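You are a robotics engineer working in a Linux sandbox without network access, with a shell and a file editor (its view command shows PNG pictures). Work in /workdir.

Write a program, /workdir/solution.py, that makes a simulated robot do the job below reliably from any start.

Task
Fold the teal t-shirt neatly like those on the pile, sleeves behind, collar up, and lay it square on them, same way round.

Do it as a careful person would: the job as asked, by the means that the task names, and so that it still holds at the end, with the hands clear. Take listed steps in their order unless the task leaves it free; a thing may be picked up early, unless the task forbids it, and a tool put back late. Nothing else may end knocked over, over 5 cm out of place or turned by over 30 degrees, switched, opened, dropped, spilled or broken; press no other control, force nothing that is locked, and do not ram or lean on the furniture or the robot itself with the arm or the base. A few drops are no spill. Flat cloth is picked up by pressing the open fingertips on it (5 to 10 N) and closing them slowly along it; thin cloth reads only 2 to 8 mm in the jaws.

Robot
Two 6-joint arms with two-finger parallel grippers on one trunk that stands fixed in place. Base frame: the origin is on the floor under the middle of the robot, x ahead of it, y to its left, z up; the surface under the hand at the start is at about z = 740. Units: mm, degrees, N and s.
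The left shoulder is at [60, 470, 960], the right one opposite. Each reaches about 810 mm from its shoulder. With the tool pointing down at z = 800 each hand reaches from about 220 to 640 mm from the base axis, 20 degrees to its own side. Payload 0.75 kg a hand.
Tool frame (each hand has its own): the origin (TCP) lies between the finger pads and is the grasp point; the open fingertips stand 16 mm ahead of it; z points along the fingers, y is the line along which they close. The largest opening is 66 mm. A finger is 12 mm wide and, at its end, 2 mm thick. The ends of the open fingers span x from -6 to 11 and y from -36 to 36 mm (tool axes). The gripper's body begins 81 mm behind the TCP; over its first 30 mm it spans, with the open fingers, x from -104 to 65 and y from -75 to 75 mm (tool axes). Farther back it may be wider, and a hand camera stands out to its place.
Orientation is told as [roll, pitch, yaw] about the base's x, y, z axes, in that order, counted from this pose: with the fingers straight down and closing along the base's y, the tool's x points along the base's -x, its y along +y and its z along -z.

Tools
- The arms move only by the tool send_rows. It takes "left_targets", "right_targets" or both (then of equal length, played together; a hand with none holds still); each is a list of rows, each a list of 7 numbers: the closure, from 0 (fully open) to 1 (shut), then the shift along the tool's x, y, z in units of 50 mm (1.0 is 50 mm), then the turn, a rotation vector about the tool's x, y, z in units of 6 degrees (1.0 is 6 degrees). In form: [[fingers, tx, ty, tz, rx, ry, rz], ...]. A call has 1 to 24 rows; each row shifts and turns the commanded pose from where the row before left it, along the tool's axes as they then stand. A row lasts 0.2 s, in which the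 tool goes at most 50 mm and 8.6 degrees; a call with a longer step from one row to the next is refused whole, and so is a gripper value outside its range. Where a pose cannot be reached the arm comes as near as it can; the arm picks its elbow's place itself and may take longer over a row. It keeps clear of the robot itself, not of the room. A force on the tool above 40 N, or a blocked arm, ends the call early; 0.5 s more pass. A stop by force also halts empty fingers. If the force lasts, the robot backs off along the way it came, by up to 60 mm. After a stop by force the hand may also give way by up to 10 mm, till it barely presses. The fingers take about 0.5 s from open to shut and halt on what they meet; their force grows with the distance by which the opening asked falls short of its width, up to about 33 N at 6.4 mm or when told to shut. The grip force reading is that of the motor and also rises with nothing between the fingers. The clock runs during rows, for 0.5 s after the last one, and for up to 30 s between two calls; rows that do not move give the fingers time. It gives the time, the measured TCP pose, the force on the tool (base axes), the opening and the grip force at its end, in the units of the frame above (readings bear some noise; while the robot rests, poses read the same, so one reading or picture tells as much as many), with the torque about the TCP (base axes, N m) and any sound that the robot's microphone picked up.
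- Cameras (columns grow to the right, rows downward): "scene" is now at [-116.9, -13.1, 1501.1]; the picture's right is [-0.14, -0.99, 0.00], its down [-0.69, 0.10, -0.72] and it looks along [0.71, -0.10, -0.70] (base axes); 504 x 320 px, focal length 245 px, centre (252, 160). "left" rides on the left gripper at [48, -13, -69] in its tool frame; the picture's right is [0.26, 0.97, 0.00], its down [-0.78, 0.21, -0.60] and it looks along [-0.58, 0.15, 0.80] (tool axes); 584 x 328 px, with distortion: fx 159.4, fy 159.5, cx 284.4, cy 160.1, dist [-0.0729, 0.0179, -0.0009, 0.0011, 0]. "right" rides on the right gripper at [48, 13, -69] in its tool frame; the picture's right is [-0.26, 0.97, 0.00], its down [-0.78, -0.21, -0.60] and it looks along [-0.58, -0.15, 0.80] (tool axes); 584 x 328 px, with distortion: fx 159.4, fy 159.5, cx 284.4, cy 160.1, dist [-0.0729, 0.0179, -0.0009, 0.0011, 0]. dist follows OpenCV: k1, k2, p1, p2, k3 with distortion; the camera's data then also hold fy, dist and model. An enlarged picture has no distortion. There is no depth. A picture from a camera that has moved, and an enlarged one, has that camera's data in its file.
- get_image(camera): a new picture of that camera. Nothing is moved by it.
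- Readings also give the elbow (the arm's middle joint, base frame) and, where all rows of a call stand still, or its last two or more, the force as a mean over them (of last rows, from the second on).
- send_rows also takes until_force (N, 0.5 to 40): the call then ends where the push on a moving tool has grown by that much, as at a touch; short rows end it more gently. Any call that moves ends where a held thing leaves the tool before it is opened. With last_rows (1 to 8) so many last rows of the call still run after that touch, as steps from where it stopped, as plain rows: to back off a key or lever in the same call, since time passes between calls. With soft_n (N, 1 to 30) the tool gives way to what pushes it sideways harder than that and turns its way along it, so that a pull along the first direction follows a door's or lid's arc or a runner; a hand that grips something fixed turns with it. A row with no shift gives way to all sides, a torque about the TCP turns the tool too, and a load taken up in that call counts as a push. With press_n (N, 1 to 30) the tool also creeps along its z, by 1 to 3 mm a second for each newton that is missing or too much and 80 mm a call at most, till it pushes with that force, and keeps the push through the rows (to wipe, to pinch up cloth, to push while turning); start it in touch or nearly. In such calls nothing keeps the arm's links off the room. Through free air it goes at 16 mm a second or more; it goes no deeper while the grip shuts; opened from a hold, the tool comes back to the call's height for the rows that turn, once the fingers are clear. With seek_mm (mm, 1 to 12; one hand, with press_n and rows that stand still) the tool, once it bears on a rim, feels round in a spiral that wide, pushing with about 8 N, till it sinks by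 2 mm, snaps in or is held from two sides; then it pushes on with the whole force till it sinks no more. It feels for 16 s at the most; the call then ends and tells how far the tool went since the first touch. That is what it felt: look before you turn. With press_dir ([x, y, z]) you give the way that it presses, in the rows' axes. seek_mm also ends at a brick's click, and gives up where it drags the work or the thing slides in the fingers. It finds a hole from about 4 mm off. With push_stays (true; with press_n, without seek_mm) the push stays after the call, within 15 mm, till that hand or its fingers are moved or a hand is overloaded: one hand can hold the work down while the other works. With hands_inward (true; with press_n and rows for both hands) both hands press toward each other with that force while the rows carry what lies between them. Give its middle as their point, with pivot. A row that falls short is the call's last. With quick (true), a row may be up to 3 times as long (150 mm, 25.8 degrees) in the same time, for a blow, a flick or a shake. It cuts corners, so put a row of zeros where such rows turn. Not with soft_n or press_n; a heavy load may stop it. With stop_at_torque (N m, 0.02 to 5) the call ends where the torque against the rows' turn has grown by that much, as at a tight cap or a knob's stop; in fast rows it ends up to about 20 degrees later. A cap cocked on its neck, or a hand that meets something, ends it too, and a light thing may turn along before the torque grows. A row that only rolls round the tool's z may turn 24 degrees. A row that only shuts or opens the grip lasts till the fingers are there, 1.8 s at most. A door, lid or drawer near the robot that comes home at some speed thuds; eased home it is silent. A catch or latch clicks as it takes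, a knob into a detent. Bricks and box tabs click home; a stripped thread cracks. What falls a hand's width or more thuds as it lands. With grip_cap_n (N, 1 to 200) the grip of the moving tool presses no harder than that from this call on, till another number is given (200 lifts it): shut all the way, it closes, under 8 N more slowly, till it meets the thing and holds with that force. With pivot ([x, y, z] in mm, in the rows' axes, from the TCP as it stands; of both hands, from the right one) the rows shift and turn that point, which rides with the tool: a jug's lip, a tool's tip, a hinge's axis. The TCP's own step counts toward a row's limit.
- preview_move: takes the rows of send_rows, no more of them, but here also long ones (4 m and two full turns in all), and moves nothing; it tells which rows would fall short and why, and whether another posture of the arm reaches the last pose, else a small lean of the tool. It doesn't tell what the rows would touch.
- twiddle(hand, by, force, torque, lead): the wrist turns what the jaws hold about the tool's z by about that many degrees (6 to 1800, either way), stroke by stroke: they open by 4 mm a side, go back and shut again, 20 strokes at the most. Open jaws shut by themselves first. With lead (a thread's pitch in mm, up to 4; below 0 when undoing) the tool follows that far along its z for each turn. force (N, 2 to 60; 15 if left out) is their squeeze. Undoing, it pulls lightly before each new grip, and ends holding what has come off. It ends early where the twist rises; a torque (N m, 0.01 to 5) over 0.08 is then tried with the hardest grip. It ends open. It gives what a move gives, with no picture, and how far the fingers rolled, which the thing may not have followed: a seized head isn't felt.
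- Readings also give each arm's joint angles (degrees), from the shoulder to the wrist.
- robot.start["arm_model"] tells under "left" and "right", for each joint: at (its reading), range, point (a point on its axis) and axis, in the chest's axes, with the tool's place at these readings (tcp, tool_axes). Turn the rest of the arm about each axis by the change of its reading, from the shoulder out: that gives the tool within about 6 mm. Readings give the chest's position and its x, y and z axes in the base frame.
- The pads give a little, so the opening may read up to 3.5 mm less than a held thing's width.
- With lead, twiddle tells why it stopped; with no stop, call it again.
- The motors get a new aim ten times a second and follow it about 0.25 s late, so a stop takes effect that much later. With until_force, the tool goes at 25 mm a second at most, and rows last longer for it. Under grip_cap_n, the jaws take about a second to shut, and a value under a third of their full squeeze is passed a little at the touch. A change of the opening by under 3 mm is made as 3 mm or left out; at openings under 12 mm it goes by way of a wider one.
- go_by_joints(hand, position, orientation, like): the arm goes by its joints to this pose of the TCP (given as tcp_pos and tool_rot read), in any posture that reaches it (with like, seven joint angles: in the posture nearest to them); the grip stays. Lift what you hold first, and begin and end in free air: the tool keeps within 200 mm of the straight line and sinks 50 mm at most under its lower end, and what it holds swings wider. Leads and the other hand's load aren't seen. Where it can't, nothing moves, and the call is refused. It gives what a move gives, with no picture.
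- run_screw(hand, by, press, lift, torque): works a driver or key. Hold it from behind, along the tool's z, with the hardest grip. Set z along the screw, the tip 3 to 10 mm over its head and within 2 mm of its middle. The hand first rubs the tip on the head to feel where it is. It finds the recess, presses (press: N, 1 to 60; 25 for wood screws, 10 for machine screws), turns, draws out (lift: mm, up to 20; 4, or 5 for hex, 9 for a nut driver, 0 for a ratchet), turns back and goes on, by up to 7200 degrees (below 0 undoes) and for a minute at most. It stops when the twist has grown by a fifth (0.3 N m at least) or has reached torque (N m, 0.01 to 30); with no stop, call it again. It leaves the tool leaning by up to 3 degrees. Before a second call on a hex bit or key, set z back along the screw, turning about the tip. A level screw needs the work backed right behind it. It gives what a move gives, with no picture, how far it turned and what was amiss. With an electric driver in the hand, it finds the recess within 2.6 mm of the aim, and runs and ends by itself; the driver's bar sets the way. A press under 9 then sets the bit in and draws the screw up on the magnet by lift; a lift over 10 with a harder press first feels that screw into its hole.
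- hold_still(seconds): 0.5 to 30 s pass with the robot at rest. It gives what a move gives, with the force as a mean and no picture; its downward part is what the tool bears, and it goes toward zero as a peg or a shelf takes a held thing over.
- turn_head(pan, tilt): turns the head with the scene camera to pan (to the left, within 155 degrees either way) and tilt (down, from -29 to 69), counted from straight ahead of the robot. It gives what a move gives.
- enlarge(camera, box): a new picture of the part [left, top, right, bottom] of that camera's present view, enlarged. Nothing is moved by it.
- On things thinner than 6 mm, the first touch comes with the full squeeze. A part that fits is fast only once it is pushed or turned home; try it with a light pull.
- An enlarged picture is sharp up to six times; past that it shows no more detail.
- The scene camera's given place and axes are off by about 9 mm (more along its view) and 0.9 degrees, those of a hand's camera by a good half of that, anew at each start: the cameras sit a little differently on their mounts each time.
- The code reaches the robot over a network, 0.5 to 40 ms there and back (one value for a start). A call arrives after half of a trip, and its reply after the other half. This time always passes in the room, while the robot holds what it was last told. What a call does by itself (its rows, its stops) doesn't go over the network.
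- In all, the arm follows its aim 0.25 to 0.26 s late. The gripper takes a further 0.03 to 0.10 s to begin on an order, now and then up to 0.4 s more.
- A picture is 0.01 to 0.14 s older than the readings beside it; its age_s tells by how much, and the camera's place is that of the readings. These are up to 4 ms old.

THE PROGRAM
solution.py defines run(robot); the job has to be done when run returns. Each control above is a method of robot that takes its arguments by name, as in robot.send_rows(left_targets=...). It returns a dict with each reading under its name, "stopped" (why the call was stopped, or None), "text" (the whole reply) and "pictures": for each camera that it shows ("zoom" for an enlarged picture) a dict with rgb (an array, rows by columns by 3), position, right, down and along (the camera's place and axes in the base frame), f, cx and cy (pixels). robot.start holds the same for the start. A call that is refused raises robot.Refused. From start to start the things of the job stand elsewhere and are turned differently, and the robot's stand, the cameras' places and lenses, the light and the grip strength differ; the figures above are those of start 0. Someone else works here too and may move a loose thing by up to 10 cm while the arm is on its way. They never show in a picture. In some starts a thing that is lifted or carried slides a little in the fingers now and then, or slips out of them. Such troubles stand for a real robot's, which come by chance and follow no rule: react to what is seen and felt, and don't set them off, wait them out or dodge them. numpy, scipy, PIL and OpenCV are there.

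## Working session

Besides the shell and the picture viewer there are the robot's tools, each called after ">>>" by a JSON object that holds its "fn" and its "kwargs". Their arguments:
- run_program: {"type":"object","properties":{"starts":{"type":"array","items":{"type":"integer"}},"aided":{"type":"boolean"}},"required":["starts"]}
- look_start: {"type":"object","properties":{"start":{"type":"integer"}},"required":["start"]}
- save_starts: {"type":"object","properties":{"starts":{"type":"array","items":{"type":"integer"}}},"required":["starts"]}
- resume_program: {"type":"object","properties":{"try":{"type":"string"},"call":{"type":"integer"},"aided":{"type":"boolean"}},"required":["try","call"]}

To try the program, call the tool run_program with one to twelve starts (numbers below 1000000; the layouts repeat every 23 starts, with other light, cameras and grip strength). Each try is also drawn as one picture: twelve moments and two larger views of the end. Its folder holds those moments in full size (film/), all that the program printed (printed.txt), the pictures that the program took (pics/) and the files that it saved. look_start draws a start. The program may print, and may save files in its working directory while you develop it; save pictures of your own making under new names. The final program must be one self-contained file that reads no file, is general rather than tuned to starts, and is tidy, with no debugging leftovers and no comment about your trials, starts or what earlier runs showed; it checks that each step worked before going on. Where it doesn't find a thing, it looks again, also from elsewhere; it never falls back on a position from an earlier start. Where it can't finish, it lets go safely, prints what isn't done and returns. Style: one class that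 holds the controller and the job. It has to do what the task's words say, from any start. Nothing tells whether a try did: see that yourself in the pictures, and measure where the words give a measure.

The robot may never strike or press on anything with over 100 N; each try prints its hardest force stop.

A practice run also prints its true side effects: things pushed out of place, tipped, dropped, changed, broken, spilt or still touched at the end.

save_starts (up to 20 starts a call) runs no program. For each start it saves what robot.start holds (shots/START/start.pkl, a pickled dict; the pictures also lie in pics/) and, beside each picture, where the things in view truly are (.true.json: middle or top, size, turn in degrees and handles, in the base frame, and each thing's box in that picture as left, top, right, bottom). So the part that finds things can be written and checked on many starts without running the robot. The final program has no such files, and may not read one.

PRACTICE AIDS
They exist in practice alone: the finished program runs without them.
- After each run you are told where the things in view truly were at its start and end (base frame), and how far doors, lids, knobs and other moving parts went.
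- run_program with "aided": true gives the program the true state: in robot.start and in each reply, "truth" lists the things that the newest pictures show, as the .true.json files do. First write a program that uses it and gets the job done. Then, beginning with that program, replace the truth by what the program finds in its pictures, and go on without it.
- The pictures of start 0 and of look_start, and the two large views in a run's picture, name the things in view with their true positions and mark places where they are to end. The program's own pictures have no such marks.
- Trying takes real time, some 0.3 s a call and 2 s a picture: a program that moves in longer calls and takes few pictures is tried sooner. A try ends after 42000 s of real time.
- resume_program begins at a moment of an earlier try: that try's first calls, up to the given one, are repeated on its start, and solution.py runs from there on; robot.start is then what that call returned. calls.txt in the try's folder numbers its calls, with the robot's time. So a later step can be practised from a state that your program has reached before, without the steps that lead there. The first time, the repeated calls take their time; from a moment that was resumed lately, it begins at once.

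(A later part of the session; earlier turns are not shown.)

```bash
cd /workdir; ls; ls dev dev/src; wc -l dev/src/*; cat dev/src/a_head.py dev/src/b_move.py
```

```text
dev
pics
runs
shots
solution.py
start0
dev:
c1.py
e1.py
e10.py
e11.py
e2.py
e3.py
e4.py
e5.py
e6.py
e7.py
e8.py
e9.py
lib.py
mont.py
ortho.py
seq.py
src
vis.py

dev/src:
a_head.py
b_move.py
c_see.py
d_pile.py
t_push.py
  105 dev/src/a_head.py
   57 dev/src/b_move.py
  150 dev/src/c_see.py
   67 dev/src/d_pile.py
   12 dev/src/t_push.py
  391 total
"""Folds the teal t-shirt and lays it on the pile of folded shirts.

Lengths are in mm and angles in degrees, in the base frame. A hand's place is that of its
fingertips. Left and right of the shirt are as seen with its front up and its collar far.
"""
import itertools
import time  #DEV

import cv2
import numpy as np
from scipy.optimize import least_squares
from scipy.spatial.transform import Rotation

HANDS = ('left', 'right')
SIDE = {'left': 1., 'right': -1.}
SHOULDER = {'left': np.array([60., 470., 960.]), 'right': np.array([60., -470., 960.])}
PARK = {'left': np.array([300., 640., 1034.]), 'right': np.array([300., -640., 1034.])}
DOWN = np.diag([-1., 1., -1.])      # tool axes with the fingers straight down
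TIP = 16.                           # from the TCP to the fingertips
WRIST = 216.                        # from the wrist to the fingertips
ARM = 588.                          # farthest that the wrist is sent from the shoulder
JAWS = 66.
TABLE = 740.
NEAREST = 232.                      # fingertips stay this far ahead, clear of the robot's deck
MAP_ORIGIN = np.array([140., -620.])    # views from above: row = x, column = y, 1 mm a pixel
MAP_SHAPE = (760, 1240)
PILE_HEIGHT = 42.
PILE_SIZE = np.array([215., 178.])
PILE_GYRATION = 120.


def run(robot):
    ShirtFolder(robot).run()


class ShirtFolder:
    def __init__(self, robot):
        self.robot = robot
        self.reply = robot.start
        self.aim = {h: self.measured(h) for h in HANDS}
        self.opening = {h: JAWS for h in HANDS}
        self.stance = {}
        self.mount = np.zeros(6)
        self.white = np.ones(3)
        self.table = np.ones(MAP_SHAPE, bool)
        self.near = NEAREST
        self.t0 = time.time(); self.truth = []; self.shots = 0  #DEV

    def log(self, *a):  #DEV
        a = [np.round(v, 1).tolist() if isinstance(v, (np.ndarray, np.floating, float)) else v for v in a]  #DEV
        with open('log.txt', 'a') as f: print(f"[{self.reply['time_s']:.0f}s {time.time() - self.t0:.0f}r]", *a, file=f)  #DEV

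    def say(self, tag):  #DEV
        self.log(tag, *[f"| {h[0]} {np.round(self.measured(h)[0]).astype(int).tolist()} err {np.round(self.measured(h)[0] - self.aim[h][0]).astype(int).tolist()} F {np.round(self.reply[h + '_contact_force']).astype(int).tolist()} w {self.reply[h + '_grip_width']} g {self.reply[h + '_gripper_force']:.0f}" for h in HANDS])  #DEV

    def true(self, name):  #DEV
        return next(({k: np.array(v).tolist() for k, v in t.items() if k in ('centre', 'yaw', 'own_corners', 'neck', 'lies_open', 'top_z')} for t in self.truth if name in t['name']), None)  #DEV

    def sketch(self, tag, view, points=(), lines=()):  #DEV
        im = np.clip(view * 215, 0, 255).astype(np.uint8)[:, :, ::-1].copy()  #DEV
        px = lambda p: tuple(int(v) for v in (np.asarray(p)[:2] - MAP_ORIGIN)[::-1])  #DEV
        for l in lines: cv2.polylines(im, [np.array([px(p) for p in l])], True, (0, 255, 255), 1)  #DEV
        for p in points: cv2.circle(im, px(p), 5, (0, 0, 255), -1)  #DEV
        self.shots += 1; cv2.imwrite(f'v{self.shots:02d}_{tag}.jpg', im[::-1, ::-1])  #DEV

    # ---------------------------------------------------------------- geometry

    @staticmethod
    def way(azimuth):
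        return np.array([np.cos(np.radians(azimuth)), np.sin(np.radians(azimuth))])

    @staticmethod
    def azimuth(vector):
        return float(np.degrees(np.arctan2(vector[1], vector[0])))

    @staticmethod
    def wrap(angle, period=360.):
        return (angle + period / 2) % period - period / 2

    def frame(self, azimuth):
        """Rows: the given direction and the one to its left."""
        return np.array([self.way(azimuth), self.way(azimuth + 90)])

    def tilt(self, toward, angle):
        """The turn that makes fingers which point down point toward an azimuth."""
        return Rotation.from_rotvec(np.array([*self.way(toward - 90), 0]) * np.radians(angle)).as_matrix()

    def tool(self, yaw, lean=0.):
        """Tool axes for jaws that close level and across the azimuth yaw."""
        return self.tilt(yaw, lean) @ Rotation.from_euler('z', yaw, degrees=True).as_matrix() @ DOWN

    @staticmethod
    def overreach(hand, place, axes):
        return np.linalg.norm(place - WRIST * axes[:, 2] - SHOULDER[hand]) - ARM

    def pose(self, hand, place, yaw, lean=0.):
        """The asked pose, with the tool tilted away from the shoulder as far as reach demands."""
        place = np.array(place, float)
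        outward = self.azimuth(place - SHOULDER[hand])
        for extra in range(90):
            axes = self.tilt(outward, extra) @ self.tool(yaw, lean)
            if self.overreach(hand, place, axes) <= 0 or axes[2, 2] > -.3:
                break
        return place, axes

    # ---------------------------------------------------------------- moving

    def measured(self, hand):
        axes = Rotation.from_euler('xyz', self.reply[hand + '_tool_rot'], degrees=True).as_matrix() @ DOWN
        return np.array(self.reply[hand + '_tcp_pos']) + TIP * axes[:, 2], axes

    def move(self, *legs, step=48., rows=1, opening=None, **options):
        """Goes through the legs, each a dict of hand: pose. False if the robot stopped early."""
        hands = [h for h in HANDS if any(h in leg for leg in legs)]
        at = {h: (self.aim[h][0] - TIP * self.aim[h][1][:, 2], self.aim[h][1]) for h in hands}
        table = {h: [] for h in hands}
        for h in hands:
            self.opening[h] = self.opening[h] if opening is None else opening
        for leg in legs:
            self.aim.update(leg)
            shift = {h: self.aim[h][0] - TIP * self.aim[h][1][:, 2] - at[h][0] for h in hands}
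            turn = {h: Rotation.from_matrix(at[h][1].T @ self.aim[h][1]).as_rotvec() for h in hands}
            count = int(np.ceil(max(rows, *(np.linalg.norm(v) / step for v in shift.values()),
                                    *(np.degrees(np.linalg.norm(v)) / 8.4 / max(1, step / 50) for v in turn.values()))))
            for h, _ in itertools.product(hands, range(count)):
                place, axes = at[h]
                table[h].append([1 - self.opening[h] / JAWS, *(axes.T @ shift[h] / count / 50).tolist(),
                                 *(np.degrees(turn[h]) / count / 6).tolist()])
                at[h] = place + shift[h] / count, axes @ Rotation.from_rotvec(turn[h] / count).as_matrix()
        for first in range(0, len(table[hands[0]]), 24):
            self.reply = self.robot.send_rows(**{h + '_targets': table[h][first:first + 24] for h in hands}, **options)
            if self.reply['stopped']:
                self.log('STOP', self.reply['stopped'])  #DEV
                self.aim.update({h: self.measured(h) for h in hands})
                return False
        return True

    def shifted(self, hands, by):
        return {h: (self.aim[h][0] + by, self.aim[h][1]) for h in hands}

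    def park(self, hands=HANDS):
        """Lifts the hands and takes them out of the camera's way."""
        raised = {h: (np.array([*self.aim[h][0][:2], max(self.aim[h][0][2], TABLE + 150)]), self.aim[h][1]) for h in hands}
        self.move(raised, {h: (PARK[h], DOWN) for h in hands})
        for h in hands:
            self.reply = self.robot.go_by_joints(hand=h, position=(PARK[h] + [0, 0, TIP]).tolist(), orientation=[0, 0, 0])
            self.aim[h] = PARK[h], DOWN

    def touch_down(self, goals, opening, force):
        """Sets the fingertips down at the goals, hand: (place, yaw, lean), and presses."""
        poses = {h: self.pose(h, *goal) for h, goal in goals.items()}
        self.move({h: self.pose(h, np.add(place, [0, 0, 130]), yaw, lean) for h, (place, yaw, lean) in goals.items()},
                  {h: (place + [0, 0, 40], axes) for h, (place, axes) in poses.items()}, opening=opening)
        lag = {h: np.clip(self.aim[h][0] - self.measured(h)[0], -12, 12) * [1, 1, 0] for h in goals}
        self.move({h: (place + lag[h] + [0, 0, 4], axes) for h, (place, axes) in poses.items()}, rows=2)
        self.say('near')  #DEV
        self.move(self.shifted(goals, [0, 0, -2.5]), rows=3, press_n=force)
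        for h in goals:
            place, axes = self.aim[h]
            self.aim[h] = place + axes[:, 2] * (self.measured(h)[0][2] - 2 - place[2]) / axes[2, 2], axes
        self.say('pressed')  #DEV
```

```bash
cd /workdir; cat dev/src/c_see.py dev/src/d_pile.py dev/src/t_push.py
```

```text
    # ---------------------------------------------------------------- seeing

    def camera(self, picture, mount=None):
        """The 3 x 4 matrix of a picture, corrected for how the camera sits on its mount."""
        mount = self.mount if mount is None else mount
        axes = np.array([picture[k] for k in ('right', 'down', 'along')], float)
        place = np.array(picture['position']) + mount[3:] @ axes
        axes = Rotation.from_rotvec(np.radians(mount[:3])).as_matrix() @ axes
        lens = np.array([[picture['f'], 0, picture['cx'] - .5], [0, picture['f'], picture['cy'] - .5], [0, 0, 1]])
        return lens @ np.c_[axes, -axes @ place]

    def pixels(self, picture, points, mount=None):
        matrix = self.camera(picture, mount)
        seen = np.asarray(points, float) @ matrix[:, :3].T + matrix[:, 3]
        return seen[..., :2] / seen[..., 2:]

    def turn_head(self, pan=0., tilt=50.):
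        self.reply = self.robot.turn_head(pan=pan, tilt=tilt)
        self.overview = self.robot.get_image(camera='scene')['pictures']['scene']

    def photograph(self, low, high, z=TABLE):
        """An enlarged picture of the level rectangle between two corners."""
        spots = self.pixels(self.overview, [(x, y, z) for x in (low[0], high[0]) for y in (low[1], high[1])])
        size = self.overview['rgb'].shape[1::-1]
        box = [*np.clip(spots.min(0), 0, size), *np.clip(spots.max(0) + 1, 0, size)]
        reply = self.robot.enlarge(camera='scene', box=[int(v) for v in box])
        self.truth = reply.get('truth', [])  #DEV
        return reply['pictures']['zoom']

    def from_above(self, picture, z):
        """The picture laid onto the plane at height z, with the table's white as 1."""
        plane = np.array([[0, 1, MAP_ORIGIN[0]], [1, 0, MAP_ORIGIN[1]], [0, 0, z], [0, 0, 1]])
        view = cv2.warpPerspective(picture['rgb'], self.camera(picture) @ plane, MAP_SHAPE[::-1],
                                   flags=cv2.INTER_LINEAR | cv2.WARP_INVERSE_MAP)
        return (cv2.GaussianBlur(view, (0, 0), 1) / self.white).astype(np.float32)

    @staticmethod
    def disc(radius):
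        return cv2.getStructuringElement(cv2.MORPH_ELLIPSE, (2 * radius + 1,) * 2)

    def blob(self, mask):
        """The largest patch of a mask, with its holes filled."""
        mask = cv2.morphologyEx(mask.astype(np.uint8), cv2.MORPH_OPEN, self.disc(2))
        mask = cv2.morphologyEx(mask, cv2.MORPH_CLOSE, self.disc(3))
        outlines = cv2.findContours(mask, cv2.RETR_EXTERNAL, cv2.CHAIN_APPROX_NONE)[0]
        return cv2.drawContours(np.zeros_like(mask), sorted(outlines, key=cv2.contourArea)[-1:], -1, 1, -1) > 0

    @staticmethod
    def points(mask):
        return np.argwhere(mask) + MAP_ORIGIN

    @staticmethod
    def holds(mask, points):
        """Whether the mask is set at each of the points."""
        index = np.clip(np.round(np.asarray(points) - MAP_ORIGIN).astype(int), 0, np.subtract(MAP_SHAPE, 1))
        return mask[index[..., 0], index[..., 1]]

    @staticmethod
    def teal(view):
        red, green, blue = np.moveaxis(view, -1, 0)
        return (red < .8 * green) & (blue > .92 * green) & (blue < 1.4 * green) & (green > .05)

    @staticmethod
    def colourfulness(view):
        return 1 - view.min(-1) / (view.max(-1) + 1e-3)

    def survey_table(self):
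        """Takes the table's colour and outline; returns where it is bare."""
        self.white = np.ones(3)
        view = self.from_above(self.overview, TABLE)
        self.white = np.median(view[160:620, 170:1070].reshape(-1, 3), 0)
        view = cv2.GaussianBlur(view / self.white, (0, 0), 3)
        bare = (self.colourfulness(view) < .1) & (view[..., 1] > .55)
        bare[:int(NEAREST - MAP_ORIGIN[0]) - 10] = False
        bare = cv2.morphologyEx(bare.astype(np.uint8), cv2.MORPH_OPEN, self.disc(15)) > 0
        left, top, width, height = cv2.boundingRect(self.blob(bare).astype(np.uint8))
        self.near = max(NEAREST, top + MAP_ORIGIN[0] + 8)
        self.table = np.zeros(MAP_SHAPE, bool)
        self.table[top * (self.near > NEAREST + 15):top + height, left:left + width] = True
        self.log('table', top + MAP_ORIGIN[0], top + height + MAP_ORIGIN[0], left + MAP_ORIGIN[1], left + width + MAP_ORIGIN[1], self.white)  #DEV
        return bare & self.table

    def sight_fingertip(self, hand):
        """Where the shut fingertips are and where a picture shows them, if it does."""
        place, axes = self.measured(hand)
        picture = self.photograph(place[:2] - 70, place[:2] + 70, place[2])
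        expected, behind = self.pixels(picture, [place, place - 40 * axes[:, 2]])
        scale = np.linalg.norm(expected - behind)
        image = cv2.GaussianBlur(picture['rgb'], (0, 0), 1) / self.white
        dark = (image[..., 1] < .68 * np.percentile(image[..., 1], 75)) & (self.colourfulness(image) < .25)
        finger = np.argwhere(self.blob(dark))[:, ::-1]
        finger = finger[np.linalg.norm(finger - expected, axis=1) < 1.6 * scale]
        if len(finger) < 200:
            return None
        ahead = finger @ (expected - behind) / scale
        seen = finger[ahead > ahead.max() - 3].mean(0)
        return (picture, place, seen, scale / 40) if np.linalg.norm(seen - expected) < 1.3 * scale else None

    def calibrate(self):
        """Finds how the head camera sits on its mount from the sight of the fingertips."""
        room = cv2.distanceTransform(self.survey_table().astype(np.uint8), cv2.DIST_L2, 5)
        eye, z = np.array(self.overview['position']), TABLE + 95
        spots = {h: [] for h in HANDS}
        for h, wish in itertools.product(HANDS, ((290, 300), (520, 330), (500, 90))):
            grid = np.array([(x, SIDE[h] * y) for x in range(280, 560, 20) for y in range(60, 420, 20)], float)
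            backdrop = eye[:2] + (grid - eye[:2]) * (eye[2] - TABLE) / (eye[2] - z)
            cost = np.linalg.norm(grid * [1, SIDE[h]] - wish, axis=1) + 20 * np.maximum(0, 60 - self.holds(room, backdrop))
            spots[h].append([*grid[np.argmin(cost)], z])
        sights = []
        for pair in zip(*spots.values()):
            self.move({h: self.pose(h, spot, -90 * SIDE[h], 25) for h, spot in zip(HANDS, pair)}, opening=0)
            sights += filter(None, map(self.sight_fingertip, HANDS))

        def misfit(mount):
            errors = [(self.pixels(picture, place, mount) - seen) / scale / 3 for picture, place, seen, scale in sights]
            return np.concatenate([*errors, mount[:3] / .7, mount[3:] / 6])

        self.mount = least_squares(misfit, np.zeros(6), loss='soft_l1').x
        self.log('mount', self.mount, 'res', misfit(self.mount)[:-6] * 3)  #DEV
        import pickle; pickle.dump(sights, open('sights.pkl', 'wb'))  #DEV
        self.park()

    def find_pile(self, around=None):
        """Middle of the pile's top shirt and the azimuth of its collar, or None."""
        if around is None:
            self.turn_head()
        z = TABLE + PILE_HEIGHT - 9
        picture = self.overview if around is None else self.photograph(around - 190, around + 190)
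        view = self.from_above(picture, z)
        pile = self.blob((self.colourfulness(view) > .35) & ~self.teal(view) & (view.max(-1) > .2) & self.table)
        if pile.sum() < 20000:
            return None
        if around is None:
            return self.find_pile(self.points(pile).mean(0))
        tint = view / (view.sum(-1, keepdims=True) + 1e-3)
        alike = np.linalg.norm(tint - np.median(tint[pile], 0), axis=-1) < .12
        top = self.blob(alike & pile)
        middle, azimuth, size = self.rectangle(self.points(top))
        printed = self.points(top & ~alike)
        if len(printed) and (printed.mean(0) - middle) @ self.way(azimuth) > 0:
            azimuth = self.wrap(azimuth + 180)
        self.log('pile', middle, azimuth, size, self.true('red'), self.true('blue'))  #DEV
        self.sketch('pile', view, [middle], [middle + np.array([[1, 1], [1, -1], [-1, -1], [-1, 1]]) * size / 2 @ self.frame(azimuth)])  #DEV
        return middle, azimuth

    def rectangle(self, points):
        """Middle, azimuth of the longer side, and (length, width) of the rectangle around points."""
        middle, size, azimuth = cv2.minAreaRect(points.astype(np.float32))
        return np.array(middle), azimuth + 90 * (size[1] > size[0]), np.array(sorted(size)[::-1])

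    # ---------------------------------------------------------------- the pile

    def plan_push(self, pile, cost, usable):
        """The arc, pushed from one of the pile's sides, that lowers the cost most."""
        middle, azimuth = pile
        best = cost(middle[None], np.array([azimuth]))[0] - 4, None
        lengths = np.arange(10., 280., 5.)
        for quarter, drift, bend in itertools.product(range(4), np.linspace(-.45, .45, 13), np.linspace(-.2, .2, 17)):
            depth, half = PILE_SIZE[::-1] / 2 if quarter % 2 else PILE_SIZE / 2
            offset = -(PILE_GYRATION ** 2 * np.radians(bend) + depth * drift)
            if abs(offset) > half - 40:
                continue
            heading = azimuth + 90 * quarter + bend * lengths
            ahead, left = self.way(heading).T, self.way(heading + 90).T
            middles = middle + np.cumsum(ahead + drift * left, 0) * 5 + 5 * (ahead[0] + drift * left[0])
            contacts = middles - depth * ahead + np.clip(offset, 55 - half, half - 55) * left
            allowed = np.logical_and.accumulate(usable(contacts, heading) & usable(contacts[:1] - 35 * ahead[:1], heading[:1]))
            costs = np.where(allowed, cost(middles, azimuth + bend * lengths) + 8 * abs(drift) + 20 * abs(bend), np.inf)
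            last = int(np.argmin(costs))
            if costs[last] < best[0]:
                best = costs[last], (contacts[:last + 1], heading[:last + 1])
        return best[1]

    def push(self, contacts, headings):
        """Pushes low on the pile's side with the right hand's spread fingertips."""
        hand = 'right'
        start = contacts[0] - 35 * self.way(headings[0])
        outward = self.azimuth(contacts[len(contacts) // 2] - SHOULDER[hand][:2])
        off = self.wrap(headings[len(headings) // 2] - outward)
        yaws = headings - headings[len(headings) // 2] + outward + self.wrap(off, 180)
        lean = 18. if abs(off) <= 90 else -18.
        self.touch_down({hand: ([*start, TABLE], yaws[0], lean)}, JAWS, 2)
        z = self.aim[hand][0][2] + 9
        legs = [{hand: self.pose(hand, [*(place - 6 * self.way(heading)), z], yaw, lean)}
                for place, heading, yaw in list(zip(contacts, headings, yaws))[::-4][::-1]]
        self.move(self.shifted([hand], [0, 0, 9]), *legs, step=25)
        self.say('pushed')  #DEV
        self.move(self.shifted([hand], [*(-30 * self.way(headings[-1])), 15]))
        self.park([hand])

    def move_pile(self, pile, cost, keep_clear=None):
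        """Pushes the pile until the cost no longer falls; returns where it then lies."""
        def usable(places, headings):
            room = places[:, 0] - 60 * np.cos(np.radians(headings)).clip(0) > NEAREST - 10
            reach = np.linalg.norm(places - SHOULDER['right'][:2], axis=1)
            free = True if keep_clear is None else ~self.holds(keep_clear, places)
            return room & free & (reach < 640) & (reach > 190) & self.holds(self.table, places)

        for _ in range(4):
            arc = self.plan_push(pile, cost, usable)
            if arc is None:
                break
            self.log('push', arc[0][0], arc[0][-1], arc[1][0], arc[1][-1])  #DEV
            self.push(*arc)
            pile = self.find_pile() or pile
        return pile

    def out_of_reach(self, middles, azimuths):
        """By how much a pile would lie wrong for laying a shirt on it with both hands."""
        ahead, left = self.way(azimuths).T, self.way(azimuths + 90).T
        far_left = middles + 105 * ahead + 75 * left
        nearest = (middles - 95 * ahead)[:, 0] - 75 * np.abs(left[:, 0])
        leftmost = middles[:, 1] + np.abs(ahead[:, 1]) * 115 + np.abs(left[:, 1]) * 95
        return (np.maximum(0, np.linalg.norm(far_left - SHOULDER['left'][:2], axis=1) - 715)
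                + np.maximum(0, self.near + 8 - nearest) + np.maximum(0, leftmost - 5)
                + 3 * np.maximum(0, np.abs(self.wrap(azimuths - 5)) - 30))

    def run(self):
        self.park(); self.turn_head(); self.calibrate()
        pile = home = self.find_pile()
        pic = self.photograph((200, -200), (780, 500)); pts = self.points(self.blob(self.teal(self.from_above(pic, 750))))
        c = pts.mean(0); pic = self.photograph(c - 190, c + 190); self.log('heap', self.true('teal'))
        import pickle; pickle.dump((pic, self.mount, self.white, self.true('teal')), open('heap.pkl', 'wb'))
        if False: return
        dist = lambda m, a: np.hypot(np.linalg.norm(m - home[0], axis=1), 2 * self.wrap(a - home[1]))
        pile = self.move_pile(pile, lambda m, a: self.out_of_reach(m, a) + .1 * dist(m, a))
        self.log('OUT', self.out_of_reach(pile[0][None], np.array([pile[1]])))
        pile = self.move_pile(pile, lambda m, a: np.maximum(dist(m, a), 8))
        self.log('BACK', dist(pile[0][None], np.array([pile[1]])))
```

```bash
cd /workdir; for s in 0 1 4 6 8 9; do echo "== $s"; cut -c1-330 runs/018_start$s/log.txt | grep -v -E "near|pressed"; done
```

```text
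== 0
[6s 6r] table 222.0 874.0 -525.0 569.0 [198.0, 194.0, 183.0]
[13s 15r] mount [0.1, 0.4, 0.1, -2.6, 1.7, -5.9] res [-1.9, 2.0, -0.3, 0.7, 0.0, -0.9, 0.9, -1.4, 6.2, -0.4, -3.2, 0.3]
[19s 22r] pile [333.2, -356.0] 1.8 [219.0, 175.4] {'centre': [342.0, -359.0, 771.0], 'yaw': -90.0} {'centre': [353.0, -367.0, 750.0], 'yaw': -92.0}
[19s 24r] heap {'centre': [446.0, 159.0, 768.0], 'top_z': 813.0, 'own_corners': [[381.0, 168.0, 742.0], [421.0, 85.0, 742.0], [455.0, 63.0, 741.0], [391.0, 234.0, 741.0]], 'lies_open': 0.21, 'neck': [547.0, 152.0, 742.0]}
[19s 24r] push [329.8, -435.2] [335.6, -299.9] 91.8 91.8
[27s 33r] pushed | l [298, 638, 1029] err [-2, -2, -5] F [-1, 0, 0] w 0.0 g 25 | r [330, -311, 747] err [-6, -6, -2] F [-1, -1, 0] w 65.9 g 0
[33s 40r] pile [336.1, -213.8] 5.4 [218.6, 177.3] None None
[33s 40r] OUT [5.6]
[33s 41r] push [341.1, -134.0] [344.4, -259.8] 275.2 272.1
[41s 49r] pushed | l [298, 639, 1029] err [-2, -1, -5] F [-1, 0, 0] w 0.0 g 25 | r [338, -251, 746] err [-6, 2, -5] F [2, 3, -1] w 65.9 g 0
[47s 55r] pile [336.5, -346.6] 2.5 [219.6, 176.3] {'centre': [345.0, -350.0, 771.0], 'yaw': -89.0} {'centre': [357.0, -353.0, 750.0], 'yaw': -91.0}
[47s 55r] BACK [10.1]
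== 1
[6s 6r] table 222.0 846.0 -553.0 569.0 [225.0, 214.0, 197.0]
[13s 15r] mount [0.5, -1.5, 0.1, 1.4, 2.8, 0.3] res [-3.2, 0.6, -2.8, 0.9, 1.3, 0.6, 0.7, -1.1, 2.0, 3.4, 0.8, -6.3]
[19s 23r] pile [320.7, -273.1] -12.7 [221.8, 179.4] None None
[19s 24r] heap {'centre': [426.0, 18.0, 768.0], 'top_z': 813.0, 'own_corners': [[361.0, 27.0, 742.0], [400.0, -55.0, 742.0], [434.0, -78.0, 741.0], [371.0, 94.0, 741.0]], 'lies_open': 0.2, 'neck': [527.0, 10.0, 742.0]}
[19s 24r] push [310.6, -351.7] [338.0, -269.8] 77.8 82.1
[27s 34r] pushed | l [299, 638, 1028] err [-1, -2, -6] F [0, 0, 0] w 0.0 g 24 | r [330, -282, 752] err [-7, -6, 0] F [-2, -2, 1] w 65.7 g 0
[32s 45r] pile [337.5, -184.1] -0.9 [221.3, 179.1] None None
[32s 45r] OUT [0.0]
[32s 45r] push [371.9, -106.4] [376.2, -193.0] 267.8 257.8
[40s 84r] pushed | l [299, 639, 1028] err [-1, -1, -6] F [1, 0, 0] w 0.0 g 25 | r [373, -188, 741] err [-5, -1, -7] F [2, 2, 0] w 65.7 g 0
[46s 94r] pile [329.2, -281.5] -10.8 [222.2, 179.9] None None
[46s 94r] push [425.0, -299.8] [425.0, -299.8] 169.2 169.2
[53s 100r] pushed | l [299, 639, 1029] err [-1, -1, -5] F [0, 0, 0] w 0.0 g 24 | r [431, -308, 744] err [1, -7, -6] F [4, 1, 0] w 65.7 g 0
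[58s 105r] pile [304.5, -283.9] -9.3 [215.7, 179.8] None None
[58s 105r] push [243.8, -353.6] [246.6, -348.7] 80.2 80.0
[64s 110r] pushed | l [299, 639, 1029] err [-1, -1, -5] F [1, 0, 0] w 0.0 g 24 | r [245, -344, 811] err [0, 10, -3] F [-2, -1, 1] w 65.7 g 0
[70s 116r] pile [304.7, -284.0] -9.2 [215.5, 179.8] None None
[70s 116r] push [244.1, -353.8] [246.8, -349.0] 80.3 80.1
[76s 121r] pushed | l [299, 639, 1029] err [-1, -1, -5] F [0, 0, 0] w 0.0 g 25 | r [248, -343, 807] err [2, 12, -2] F [-2, -2, 0] w 65.7 g 0
[82s 127r] pile [304.6, -283.9] -9.3 [215.5, 179.8] None None
[82s 127r] BACK [20.5]
== 4
[6s 6r] table 235.0 851.0 -557.0 563.0 [209.0, 201.0, 183.0]
[13s 15r] mount [0.5, -0.8, -0.5, 4.9, 2.8, -4.0] res [2.2, 0.1, 3.3, 1.0, -2.3, -0.5, -0.8, 0.3, -0.1, -4.1, -0.5, 3.3]
[19s 22r] pile [445.0, -313.5] -19.8 [222.5, 178.4] {'centre': [453.0, -315.0, 771.0], 'yaw': -110.0} None
[19s 24r] heap {'centre': [335.0, 49.0, 768.0], 'top_z': 813.0, 'own_corners': [[272.0, 66.0, 742.0], [301.0, -21.0, 742.0], [332.0, -48.0, 741.0], [290.0, 131.0, 741.0]], 'lies_open': 0.21, 'neck': [435.0, 30.0, 742.0]}
[19s 24r] push [470.1, -404.5] [512.4, -237.0] 72.2 101.2
[27s 33r] pushed | l [298, 638, 1029] err [-2, -2, -5] F [-1, -1, 0] w 0.0 g 26 | r [514, -259, 757] err [0, -16, 6] F [-4, -5, 7] w 66.0 g 0
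[33s 42r] pile [453.5, -172.5] 15.1 [223.3, 178.0] None None
[33s 42r] push [547.6, -147.1] [513.8, -156.2] 195.1 195.1
[41s 50r] pushed | l [299, 638, 1030] err [-1, -2, -4] F [0, 0, 0] w 0.0 g 26 | r [516, -161, 747] err [-4, -6, -6] F [-4, -4, 1] w 66.0 g 0
[46s 57r] pile [382.4, -200.5] 20.6 [223.0, 179.2] None None
[46s 57r] OUT [0.0]
[46s 57r] push [376.8, -119.1] [471.4, -235.6] 288.6 264.6
[56s 76r] pushed | l [299, 639, 1030] err [-1, -1, -4] F [0, 0, 1] w 0.0 g 25 | r [465, -228, 745] err [-7, 2, -2] F [-2, -1, 2] w 66.0 g 0
[62s 82r] pile [408.8, -324.8] -3.2 [223.0, 177.9] {'centre': [416.0, -324.0, 771.0], 'yaw': -94.0} {'centre': [430.0, -331.0, 750.0], 'yaw': -98.0}
[62s 83r] push [355.1, -400.1] [363.1, -378.9] 85.8 83.8
[68s 88r] pushed | l [299, 639, 1030] err [-1, -1, -4] F [0, -1, 0] w 0.0 g 26 | r [353, -391, 752] err [-9, -6, 1] F [-2, -1, 0] w 66.0 g 0
[74s 93r] pile [414.1, -301.4] -7.3 [222.9, 177.9] None None
[74s 93r] push [323.2, -252.5] [351.8, -250.0] -9.0 -13.4
[81s 99r] pushed | l [299, 639, 1030] err [-1, -1, -4] F [0, 0, -1] w 0.0 g 26 | r [336, -255, 752] err [-10, -6, 3] F [-3, -2, 1] w 66.0 g 0
[86s 104r] pile [438.8, -304.5] -8.0 [222.9, 177.6] None None
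[86s 104r] BACK [26.1]
== 6
[6s 6r] table 222.0 841.0 -583.0 541.0 [193.0, 191.0, 189.0]
[12s 16r] mount [0.0, 0.1, -0.9, 0.3, 2.3, 15.4] res [3.6, 0.9, -0.7, 1.2, 0.2, -2.7, -0.9, -0.4, 0.4, -1.5, -1.4, 2.5]
[18s 22r] pile [440.3, -389.6] 19.4 [221.1, 180.0] {'centre': [446.0, -388.0, 771.0], 'yaw': -72.0} {'centre': [459.0, -388.0, 750.0], 'yaw': -74.0}
[18s 23r] heap {'centre': [325.0, 105.0, 768.0], 'top_z': 813.0, 'own_corners': [[267.0, 136.0, 742.0], [277.0, 45.0, 742.0], [301.0, 11.0, 741.0], [299.0, 195.0, 741.0]], 'lies_open': 0.2, 'neck': [419.0, 64.0, 742.0]}
[18s 23r] push [485.2, -457.3] [440.2, -325.8] 110.2 120.3
[26s 31r] pushed | l [299, 638, 1028] err [-1, -2, -6] F [-2, 0, 0] w 0.0 g 21 | r [436, -336, 741] err [-7, -5, -7] F [2, 1, -1] w 65.9 g 0
[31s 38r] pile [366.1, -256.5] 33.4 [221.0, 178.9] None None
[31s 38r] OUT [0.0]
[31s 38r] push [339.4, -179.8] [419.3, -299.8] 302.6 292.1
[40s 47r] pushed | l [299, 638, 1029] err [-1, -2, -5] F [0, 0, -1] w 0.0 g 22 | r [410, -288, 742] err [-7, 6, -7] F [0, 4, 2] w 65.9 g 0
[46s 53r] pile [420.6, -388.1] 21.0 [220.7, 180.2] {'centre': [426.0, -386.0, 771.0], 'yaw': -70.0} {'centre': [439.0, -384.0, 750.0], 'yaw': -71.0}
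[46s 53r] push [326.9, -416.2] [336.5, -413.3] 21.0 21.0
[53s 59r] pushed | l [299, 639, 1029] err [-1, -1, -5] F [1, 0, 0] w 0.0 g 22 | r [326, -420, 749] err [-5, -4, -2] F [-2, -1, 0] w 65.9 g 0
[58s 64r] pile [427.4, -387.2] 20.2 [220.8, 180.2] {'centre': [433.0, -385.0, 771.0], 'yaw': -71.0} {'centre': [440.0, -383.0, 750.0], 'yaw': -71.0}
[58s 64r] push [335.9, -420.8] [335.9, -420.8] 20.2 20.2
[64s 68r] pushed | l [299, 639, 1029] err [-1, -1, -5] F [0, 0, 0] w 0.0 g 21 | r [322, -425, 749] err [-8, -2, -1] F [-2, 0, 1] w 65.9 g 0
[70s 74r] pile [427.4, -387.3] 20.2 [221.0, 180.2] {'centre': [433.0, -385.0, 771.0], 'yaw': -71.0} {'centre': [440.0, -383.0, 750.0], 'yaw': -71.0}
[70s 74r] push [335.9, -421.0] [335.9, -421.0] 20.2 20.2
[76s 79r] pushed | l [299, 639, 1029] err [-1, -1, -5] F [0, 0, -1] w 0.0 g 22 | r [325, -428, 749] err [-5, -5, -2] F [-3, -1, 1] w 65.9 g 0
[82s 83r] pile [427.5, -387.3] 20.2 [220.8, 180.2] {'centre': [433.0, -385.0, 771.0], 'yaw': -71.0} {'centre': [440.0, -383.0, 750.0], 'yaw': -71.0}
[82s 83r] BACK [13.1]
== 8
[6s 6r] table 222.0 804.0 -578.0 522.0 [159.0, 157.0, 151.0]
[13s 15r] mount [-0.3, 0.4, -0.3, 0.0, 0.3, 2.3] res [2.3, 1.2, 2.3, 1.0, 1.5, -1.7, -1.1, 1.1, -3.0, -4.8, -2.0, 1.1]
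[19s 22r] pile [415.0, -382.6] -10.0 [219.9, 177.7] {'centre': [430.0, -385.0, 771.0], 'yaw': -101.0} {'centre': [438.0, -399.0, 750.0], 'yaw': -104.0}
[19s 23r] heap {'centre': [411.0, 115.0, 768.0], 'top_z': 813.0, 'own_corners': [[346.0, 117.0, 742.0], [395.0, 39.0, 742.0], [431.0, 20.0, 741.0], [349.0, 184.0, 741.0]], 'lies_open': 0.2, 'neck': [513.0, 119.0, 742.0]}
[19s 23r] push [453.7, -467.8] [477.0, -289.4] 82.0 112.0
[27s 32r] pushed | l [298, 638, 1028] err [-2, -2, -6] F [0, -2, 0] w 0.0 g 26 | r [474, -299, 745] err [-5, -4, -2] F [-2, -2, 1] w 66.1 g 0
[34s 39r] pile [393.1, -224.0] 27.4 [220.5, 177.6] None None
[34s 40r] OUT [0.0]
[34s 40r] push [406.0, -130.5] [471.3, -302.9] 295.4 264.4
[42s 49r] pushed | l [299, 639, 1029] err [-1, -1, -5] F [0, -1, 1] w 0.0 g 26 | r [464, -295, 745] err [-8, 2, -6] F [1, 2, -1] w 66.1 g 0
[48s 56r] pile [413.0, -391.6] -5.3 [219.6, 177.7] {'centre': [428.0, -394.0, 771.0], 'yaw': -96.0} {'centre': [440.0, -402.0, 750.0], 'yaw': -98.0}
[48s 56r] BACK [13.1]
== 9
[6s 6r] table 232.0 891.0 -537.0 574.0 [170.0, 158.0, 147.0]
[13s 14r] mount [0.8, 0.6, -1.6, -0.9, 4.7, -0.1] res [4.6, 0.1, 7.2, 2.1, -0.7, -0.9, -2.6, -0.5, -0.1, -4.3, -5.1, 4.5]
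[19s 21r] pile [370.1, -240.0] 7.4 [218.6, 174.0] None None
[19s 23r] heap {'centre': [484.0, 153.0, 768.0], 'top_z': 813.0, 'own_corners': [[420.0, 167.0, 742.0], [452.0, 82.0, 742.0], [485.0, 56.0, 741.0], [436.0, 233.0, 741.0]], 'lies_open': 0.2, 'neck': [585.0, 137.0, 742.0]}
[19s 23r] push [380.3, -318.3] [377.7, -298.5] 97.4 97.4
[26s 30r] pushed | l [298, 639, 1028] err [-2, -1, -6] F [0, -1, 0] w 0.0 g 20 | r [370, -311, 739] err [-9, -6, -6] F [1, 0, -1] w 65.7 g 0
[32s 38r] pile [369.2, -208.0] 6.5 [218.6, 174.9] None None
[32s 38r] OUT [1.9]
[32s 38r] push [360.2, -129.5] [361.9, -144.4] 276.5 276.5
[39s 44r] pushed | l [299, 639, 1029] err [-1, -1, -5] F [0, 0, 0] w 0.0 g 19 | r [354, -134, 745] err [-8, 4, -7] F [2, 5, 0] w 65.7 g 0
[45s 51r] pile [370.6, -228.3] 6.6 [217.9, 175.0] None None
[45s 51r] BACK [11.8]
```

```bash
cd /workdir; for s in 10 13 15 17 18 19; do echo "== $s"; cut -c1-200 runs/018_start$s/log.txt | grep -v -E "near|pressed|pushed|heap|table"; done; ls runs/018_start0; cat dev/mont.py
```

```text
== 10
[13s 15r] mount [0.5, -0.3, -1.7, 5.8, 2.7, -1.6] res [3.8, 0.4, 3.0, 1.5, -4.4, -1.7, -0.0, 0.7, 1.9, -8.1, -9.6, 5.6]
[19s 22r] pile [526.5, -303.0] -14.0 [220.2, 178.3] None None
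[19s 23r] push [559.2, -390.7] [592.5, -190.2] 78.0 112.0
[34s 40r] pile [514.2, -148.0] 27.0 [222.4, 176.8] None None
[34s 40r] OUT [4.2]
[34s 40r] push [527.6, -54.5] [591.9, -227.3] 295.0 264.0
[48s 56r] pile [529.4, -310.6] -0.3 [222.7, 176.4] None None
[48s 56r] BACK [28.6]
== 13
[12s 15r] mount [0.6, -0.2, -0.3, 1.4, 5.1, -15.0] res [-0.7, 1.0, 1.1, 2.0, -0.7, -1.5, 0.4, -1.8, 1.1, -0.4, -0.9, 1.2]
[18s 22r] pile [443.7, -353.5] -23.2 [221.0, 177.7] {'centre': [450.0, -357.0, 771.0], 'yaw': -115.0} {'centre': [455.0, -363.0, 750.0], 'yaw': -117.0}
[18s 23r] push [462.7, -445.6] [502.6, -250.0] 68.8 102.8
[32s 39r] pile [454.9, -173.2] 18.4 [221.7, 177.4] None None
[32s 39r] OUT [0.5]
[32s 39r] push [482.2, -82.8] [517.5, -287.2] 286.4 251.4
[47s 60r] pile [447.2, -362.4] -18.4 [220.7, 177.7] {'centre': [454.0, -365.0, 771.0], 'yaw': -110.0} {'centre': [464.0, -371.0, 750.0], 'yaw': -111.0}
[47s 60r] BACK [13.5]
== 15
[13s 16r] mount [0.2, -0.5, 0.3, 2.1, 0.9, 2.0] res [0.8, 0.3, 0.3, -0.6, 0.3, 0.3, 0.1, 1.0, 0.1, -0.2, -1.1, -0.4]
[19s 22r] pile [419.9, -289.3] 31.4 [222.2, 180.9] None None
[19s 24r] push [461.1, -356.7] [440.2, -322.6] 121.4 121.4
[31s 36r] pile [385.4, -245.4] 34.4 [221.8, 181.1] None None
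[31s 36r] OUT [0.0]
[31s 36r] push [340.8, -180.2] [366.2, -217.3] 304.4 304.4
[45s 50r] pile [415.6, -297.8] 33.2 [222.0, 180.8] None None
[45s 50r] BACK [10.2]
== 17
[12s 14r] mount [1.4, -0.1, 0.9, 0.1, 3.5, -9.1] res [-5.4, 1.5, 0.0, 0.0, 0.5, -1.1, 2.8, 4.0, -0.1, -2.7]
[19s 21r] pile [471.1, -322.9] 14.4 [223.0, 180.9] None None
[19s 23r] push [509.9, -394.3] [483.0, -278.9] 105.1 113.7
[31s 39r] pile [410.9, -213.8] 31.8 [220.6, 181.8] None None
[31s 39r] OUT [0.0]
[31s 39r] push [392.8, -132.8] [465.7, -227.2] 300.5 286.8
[46s 54r] pile [467.0, -329.1] 19.1 [222.7, 182.4] None None
[46s 55r] BACK [12.0]
== 18
[13s 16r] mount [-0.3, 1.0, 0.6, -2.3, 0.5, -2.9] res [-1.4, 2.8, -2.6, 0.1, -1.5, -0.4, 1.2, -0.7, 4.4, 1.2, 0.2, -2.9]
[20s 22r] pile [427.6, -261.5] 9.6 [223.0, 178.8] None None
[20s 24r] push [440.7, -339.4] [428.3, -265.4] 99.6 99.6
[33s 38r] pile [413.5, -183.5] 17.8 [222.7, 179.0] None None
[33s 38r] OUT [0.0]
[33s 38r] push [408.4, -102.5] [433.9, -169.9] 287.1 281.8
[48s 52r] pile [437.7, -261.9] 12.8 [222.9, 179.4] None None
[48s 52r] push [532.8, -240.3] [532.8, -240.3] 192.8 192.8
[60s 63r] pile [412.3, -275.5] 14.3 [223.4, 179.7] None None
[60s 63r] push [319.9, -308.5] [328.5, -302.0] 13.6 12.8
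[72s 74r] pile [427.4, -269.0] 16.9 [222.9, 179.4] None None
[72s 74r] BACK [16.4]
== 19
[13s 15r] mount [0.5, -0.2, 0.3, 2.0, 1.4, -4.2] res [-1.6, 1.5, 1.0, -1.2, -0.0, 0.0, -1.1, 0.4, 0.2, -2.5, 1.7, 1.9]
[19s 22r] pile [459.0, -211.9] 18.8 [220.7, 177.1] None None
[19s 24r] push [484.4, -286.7] [476.4, -263.0] 108.8 108.8
[34s 39r] pile [449.4, -179.3] 21.8 [220.8, 177.3] None None
[34s 39r] OUT [0.0]
[34s 39r] push [420.1, -106.0] [427.5, -124.5] 291.8 291.8
[48s 53r] pile [455.0, -192.9] 22.2 [220.9, 177.9] None None
[48s 53r] push [425.1, -119.8] [428.9, -129.0] 292.2 292.2
[62s 66r] pile [457.1, -196.7] 22.5 [221.1, 177.7] None None
[62s 66r] push [426.9, -123.7] [428.8, -128.4] 292.5 292.5
[75s 78r] pile [457.6, -198.0] 22.4 [220.2, 177.9] None None
[75s 78r] push [433.6, -122.4] [435.7, -127.0] 292.2 292.1
[89s 89r] pile [458.1, -199.3] 22.2 [220.2, 177.9] None None
[89s 89r] BACK [14.4]
calls.txt
film
film.png
heap.pkl
log.txt
pics
printed.txt
sights.pkl
solution.py
v01_pile.jpg
v02_pile.jpg
v03_pile.jpg
import sys,cv2,numpy as np,glob
def mont(files,out='/workdir/pics/a.png',cols=3,w=600,label=True):
    ims=[]
    for f in files:
        im=cv2.imread(f) if isinstance(f,str) else f
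        h=int(im.shape[0]*w/im.shape[1]);im=cv2.resize(im,(w,h),interpolation=cv2.INTER_CUBIC if w>im.shape[1] else cv2.INTER_AREA)
        if label and isinstance(f,str):
            t=f.replace('/workdir/','').replace('runs/','').replace('pics/','').replace('.png','')
            cv2.putText(im,t,(4,14),0,.45,(0,0,0),3);cv2.putText(im,t,(4,14),0,.45,(0,255,255),1)
        ims.append(im)
    H=max(i.shape[0] for i in ims)
    ims=[np.pad(i,((0,H-i.shape[0]),(0,0),(0,0))) for i in ims]
    while len(ims)%cols: ims.append(np.zeros_like(ims[0]))
    cv2.imwrite(out,np.vstack([np.hstack(ims[i:i+cols]) for i in range(0,len(ims),cols)]))
if __name__=='__main__':
    mont(sys.argv[3:],cols=int(sys.argv[1]),w=int(sys.argv[2]))
```

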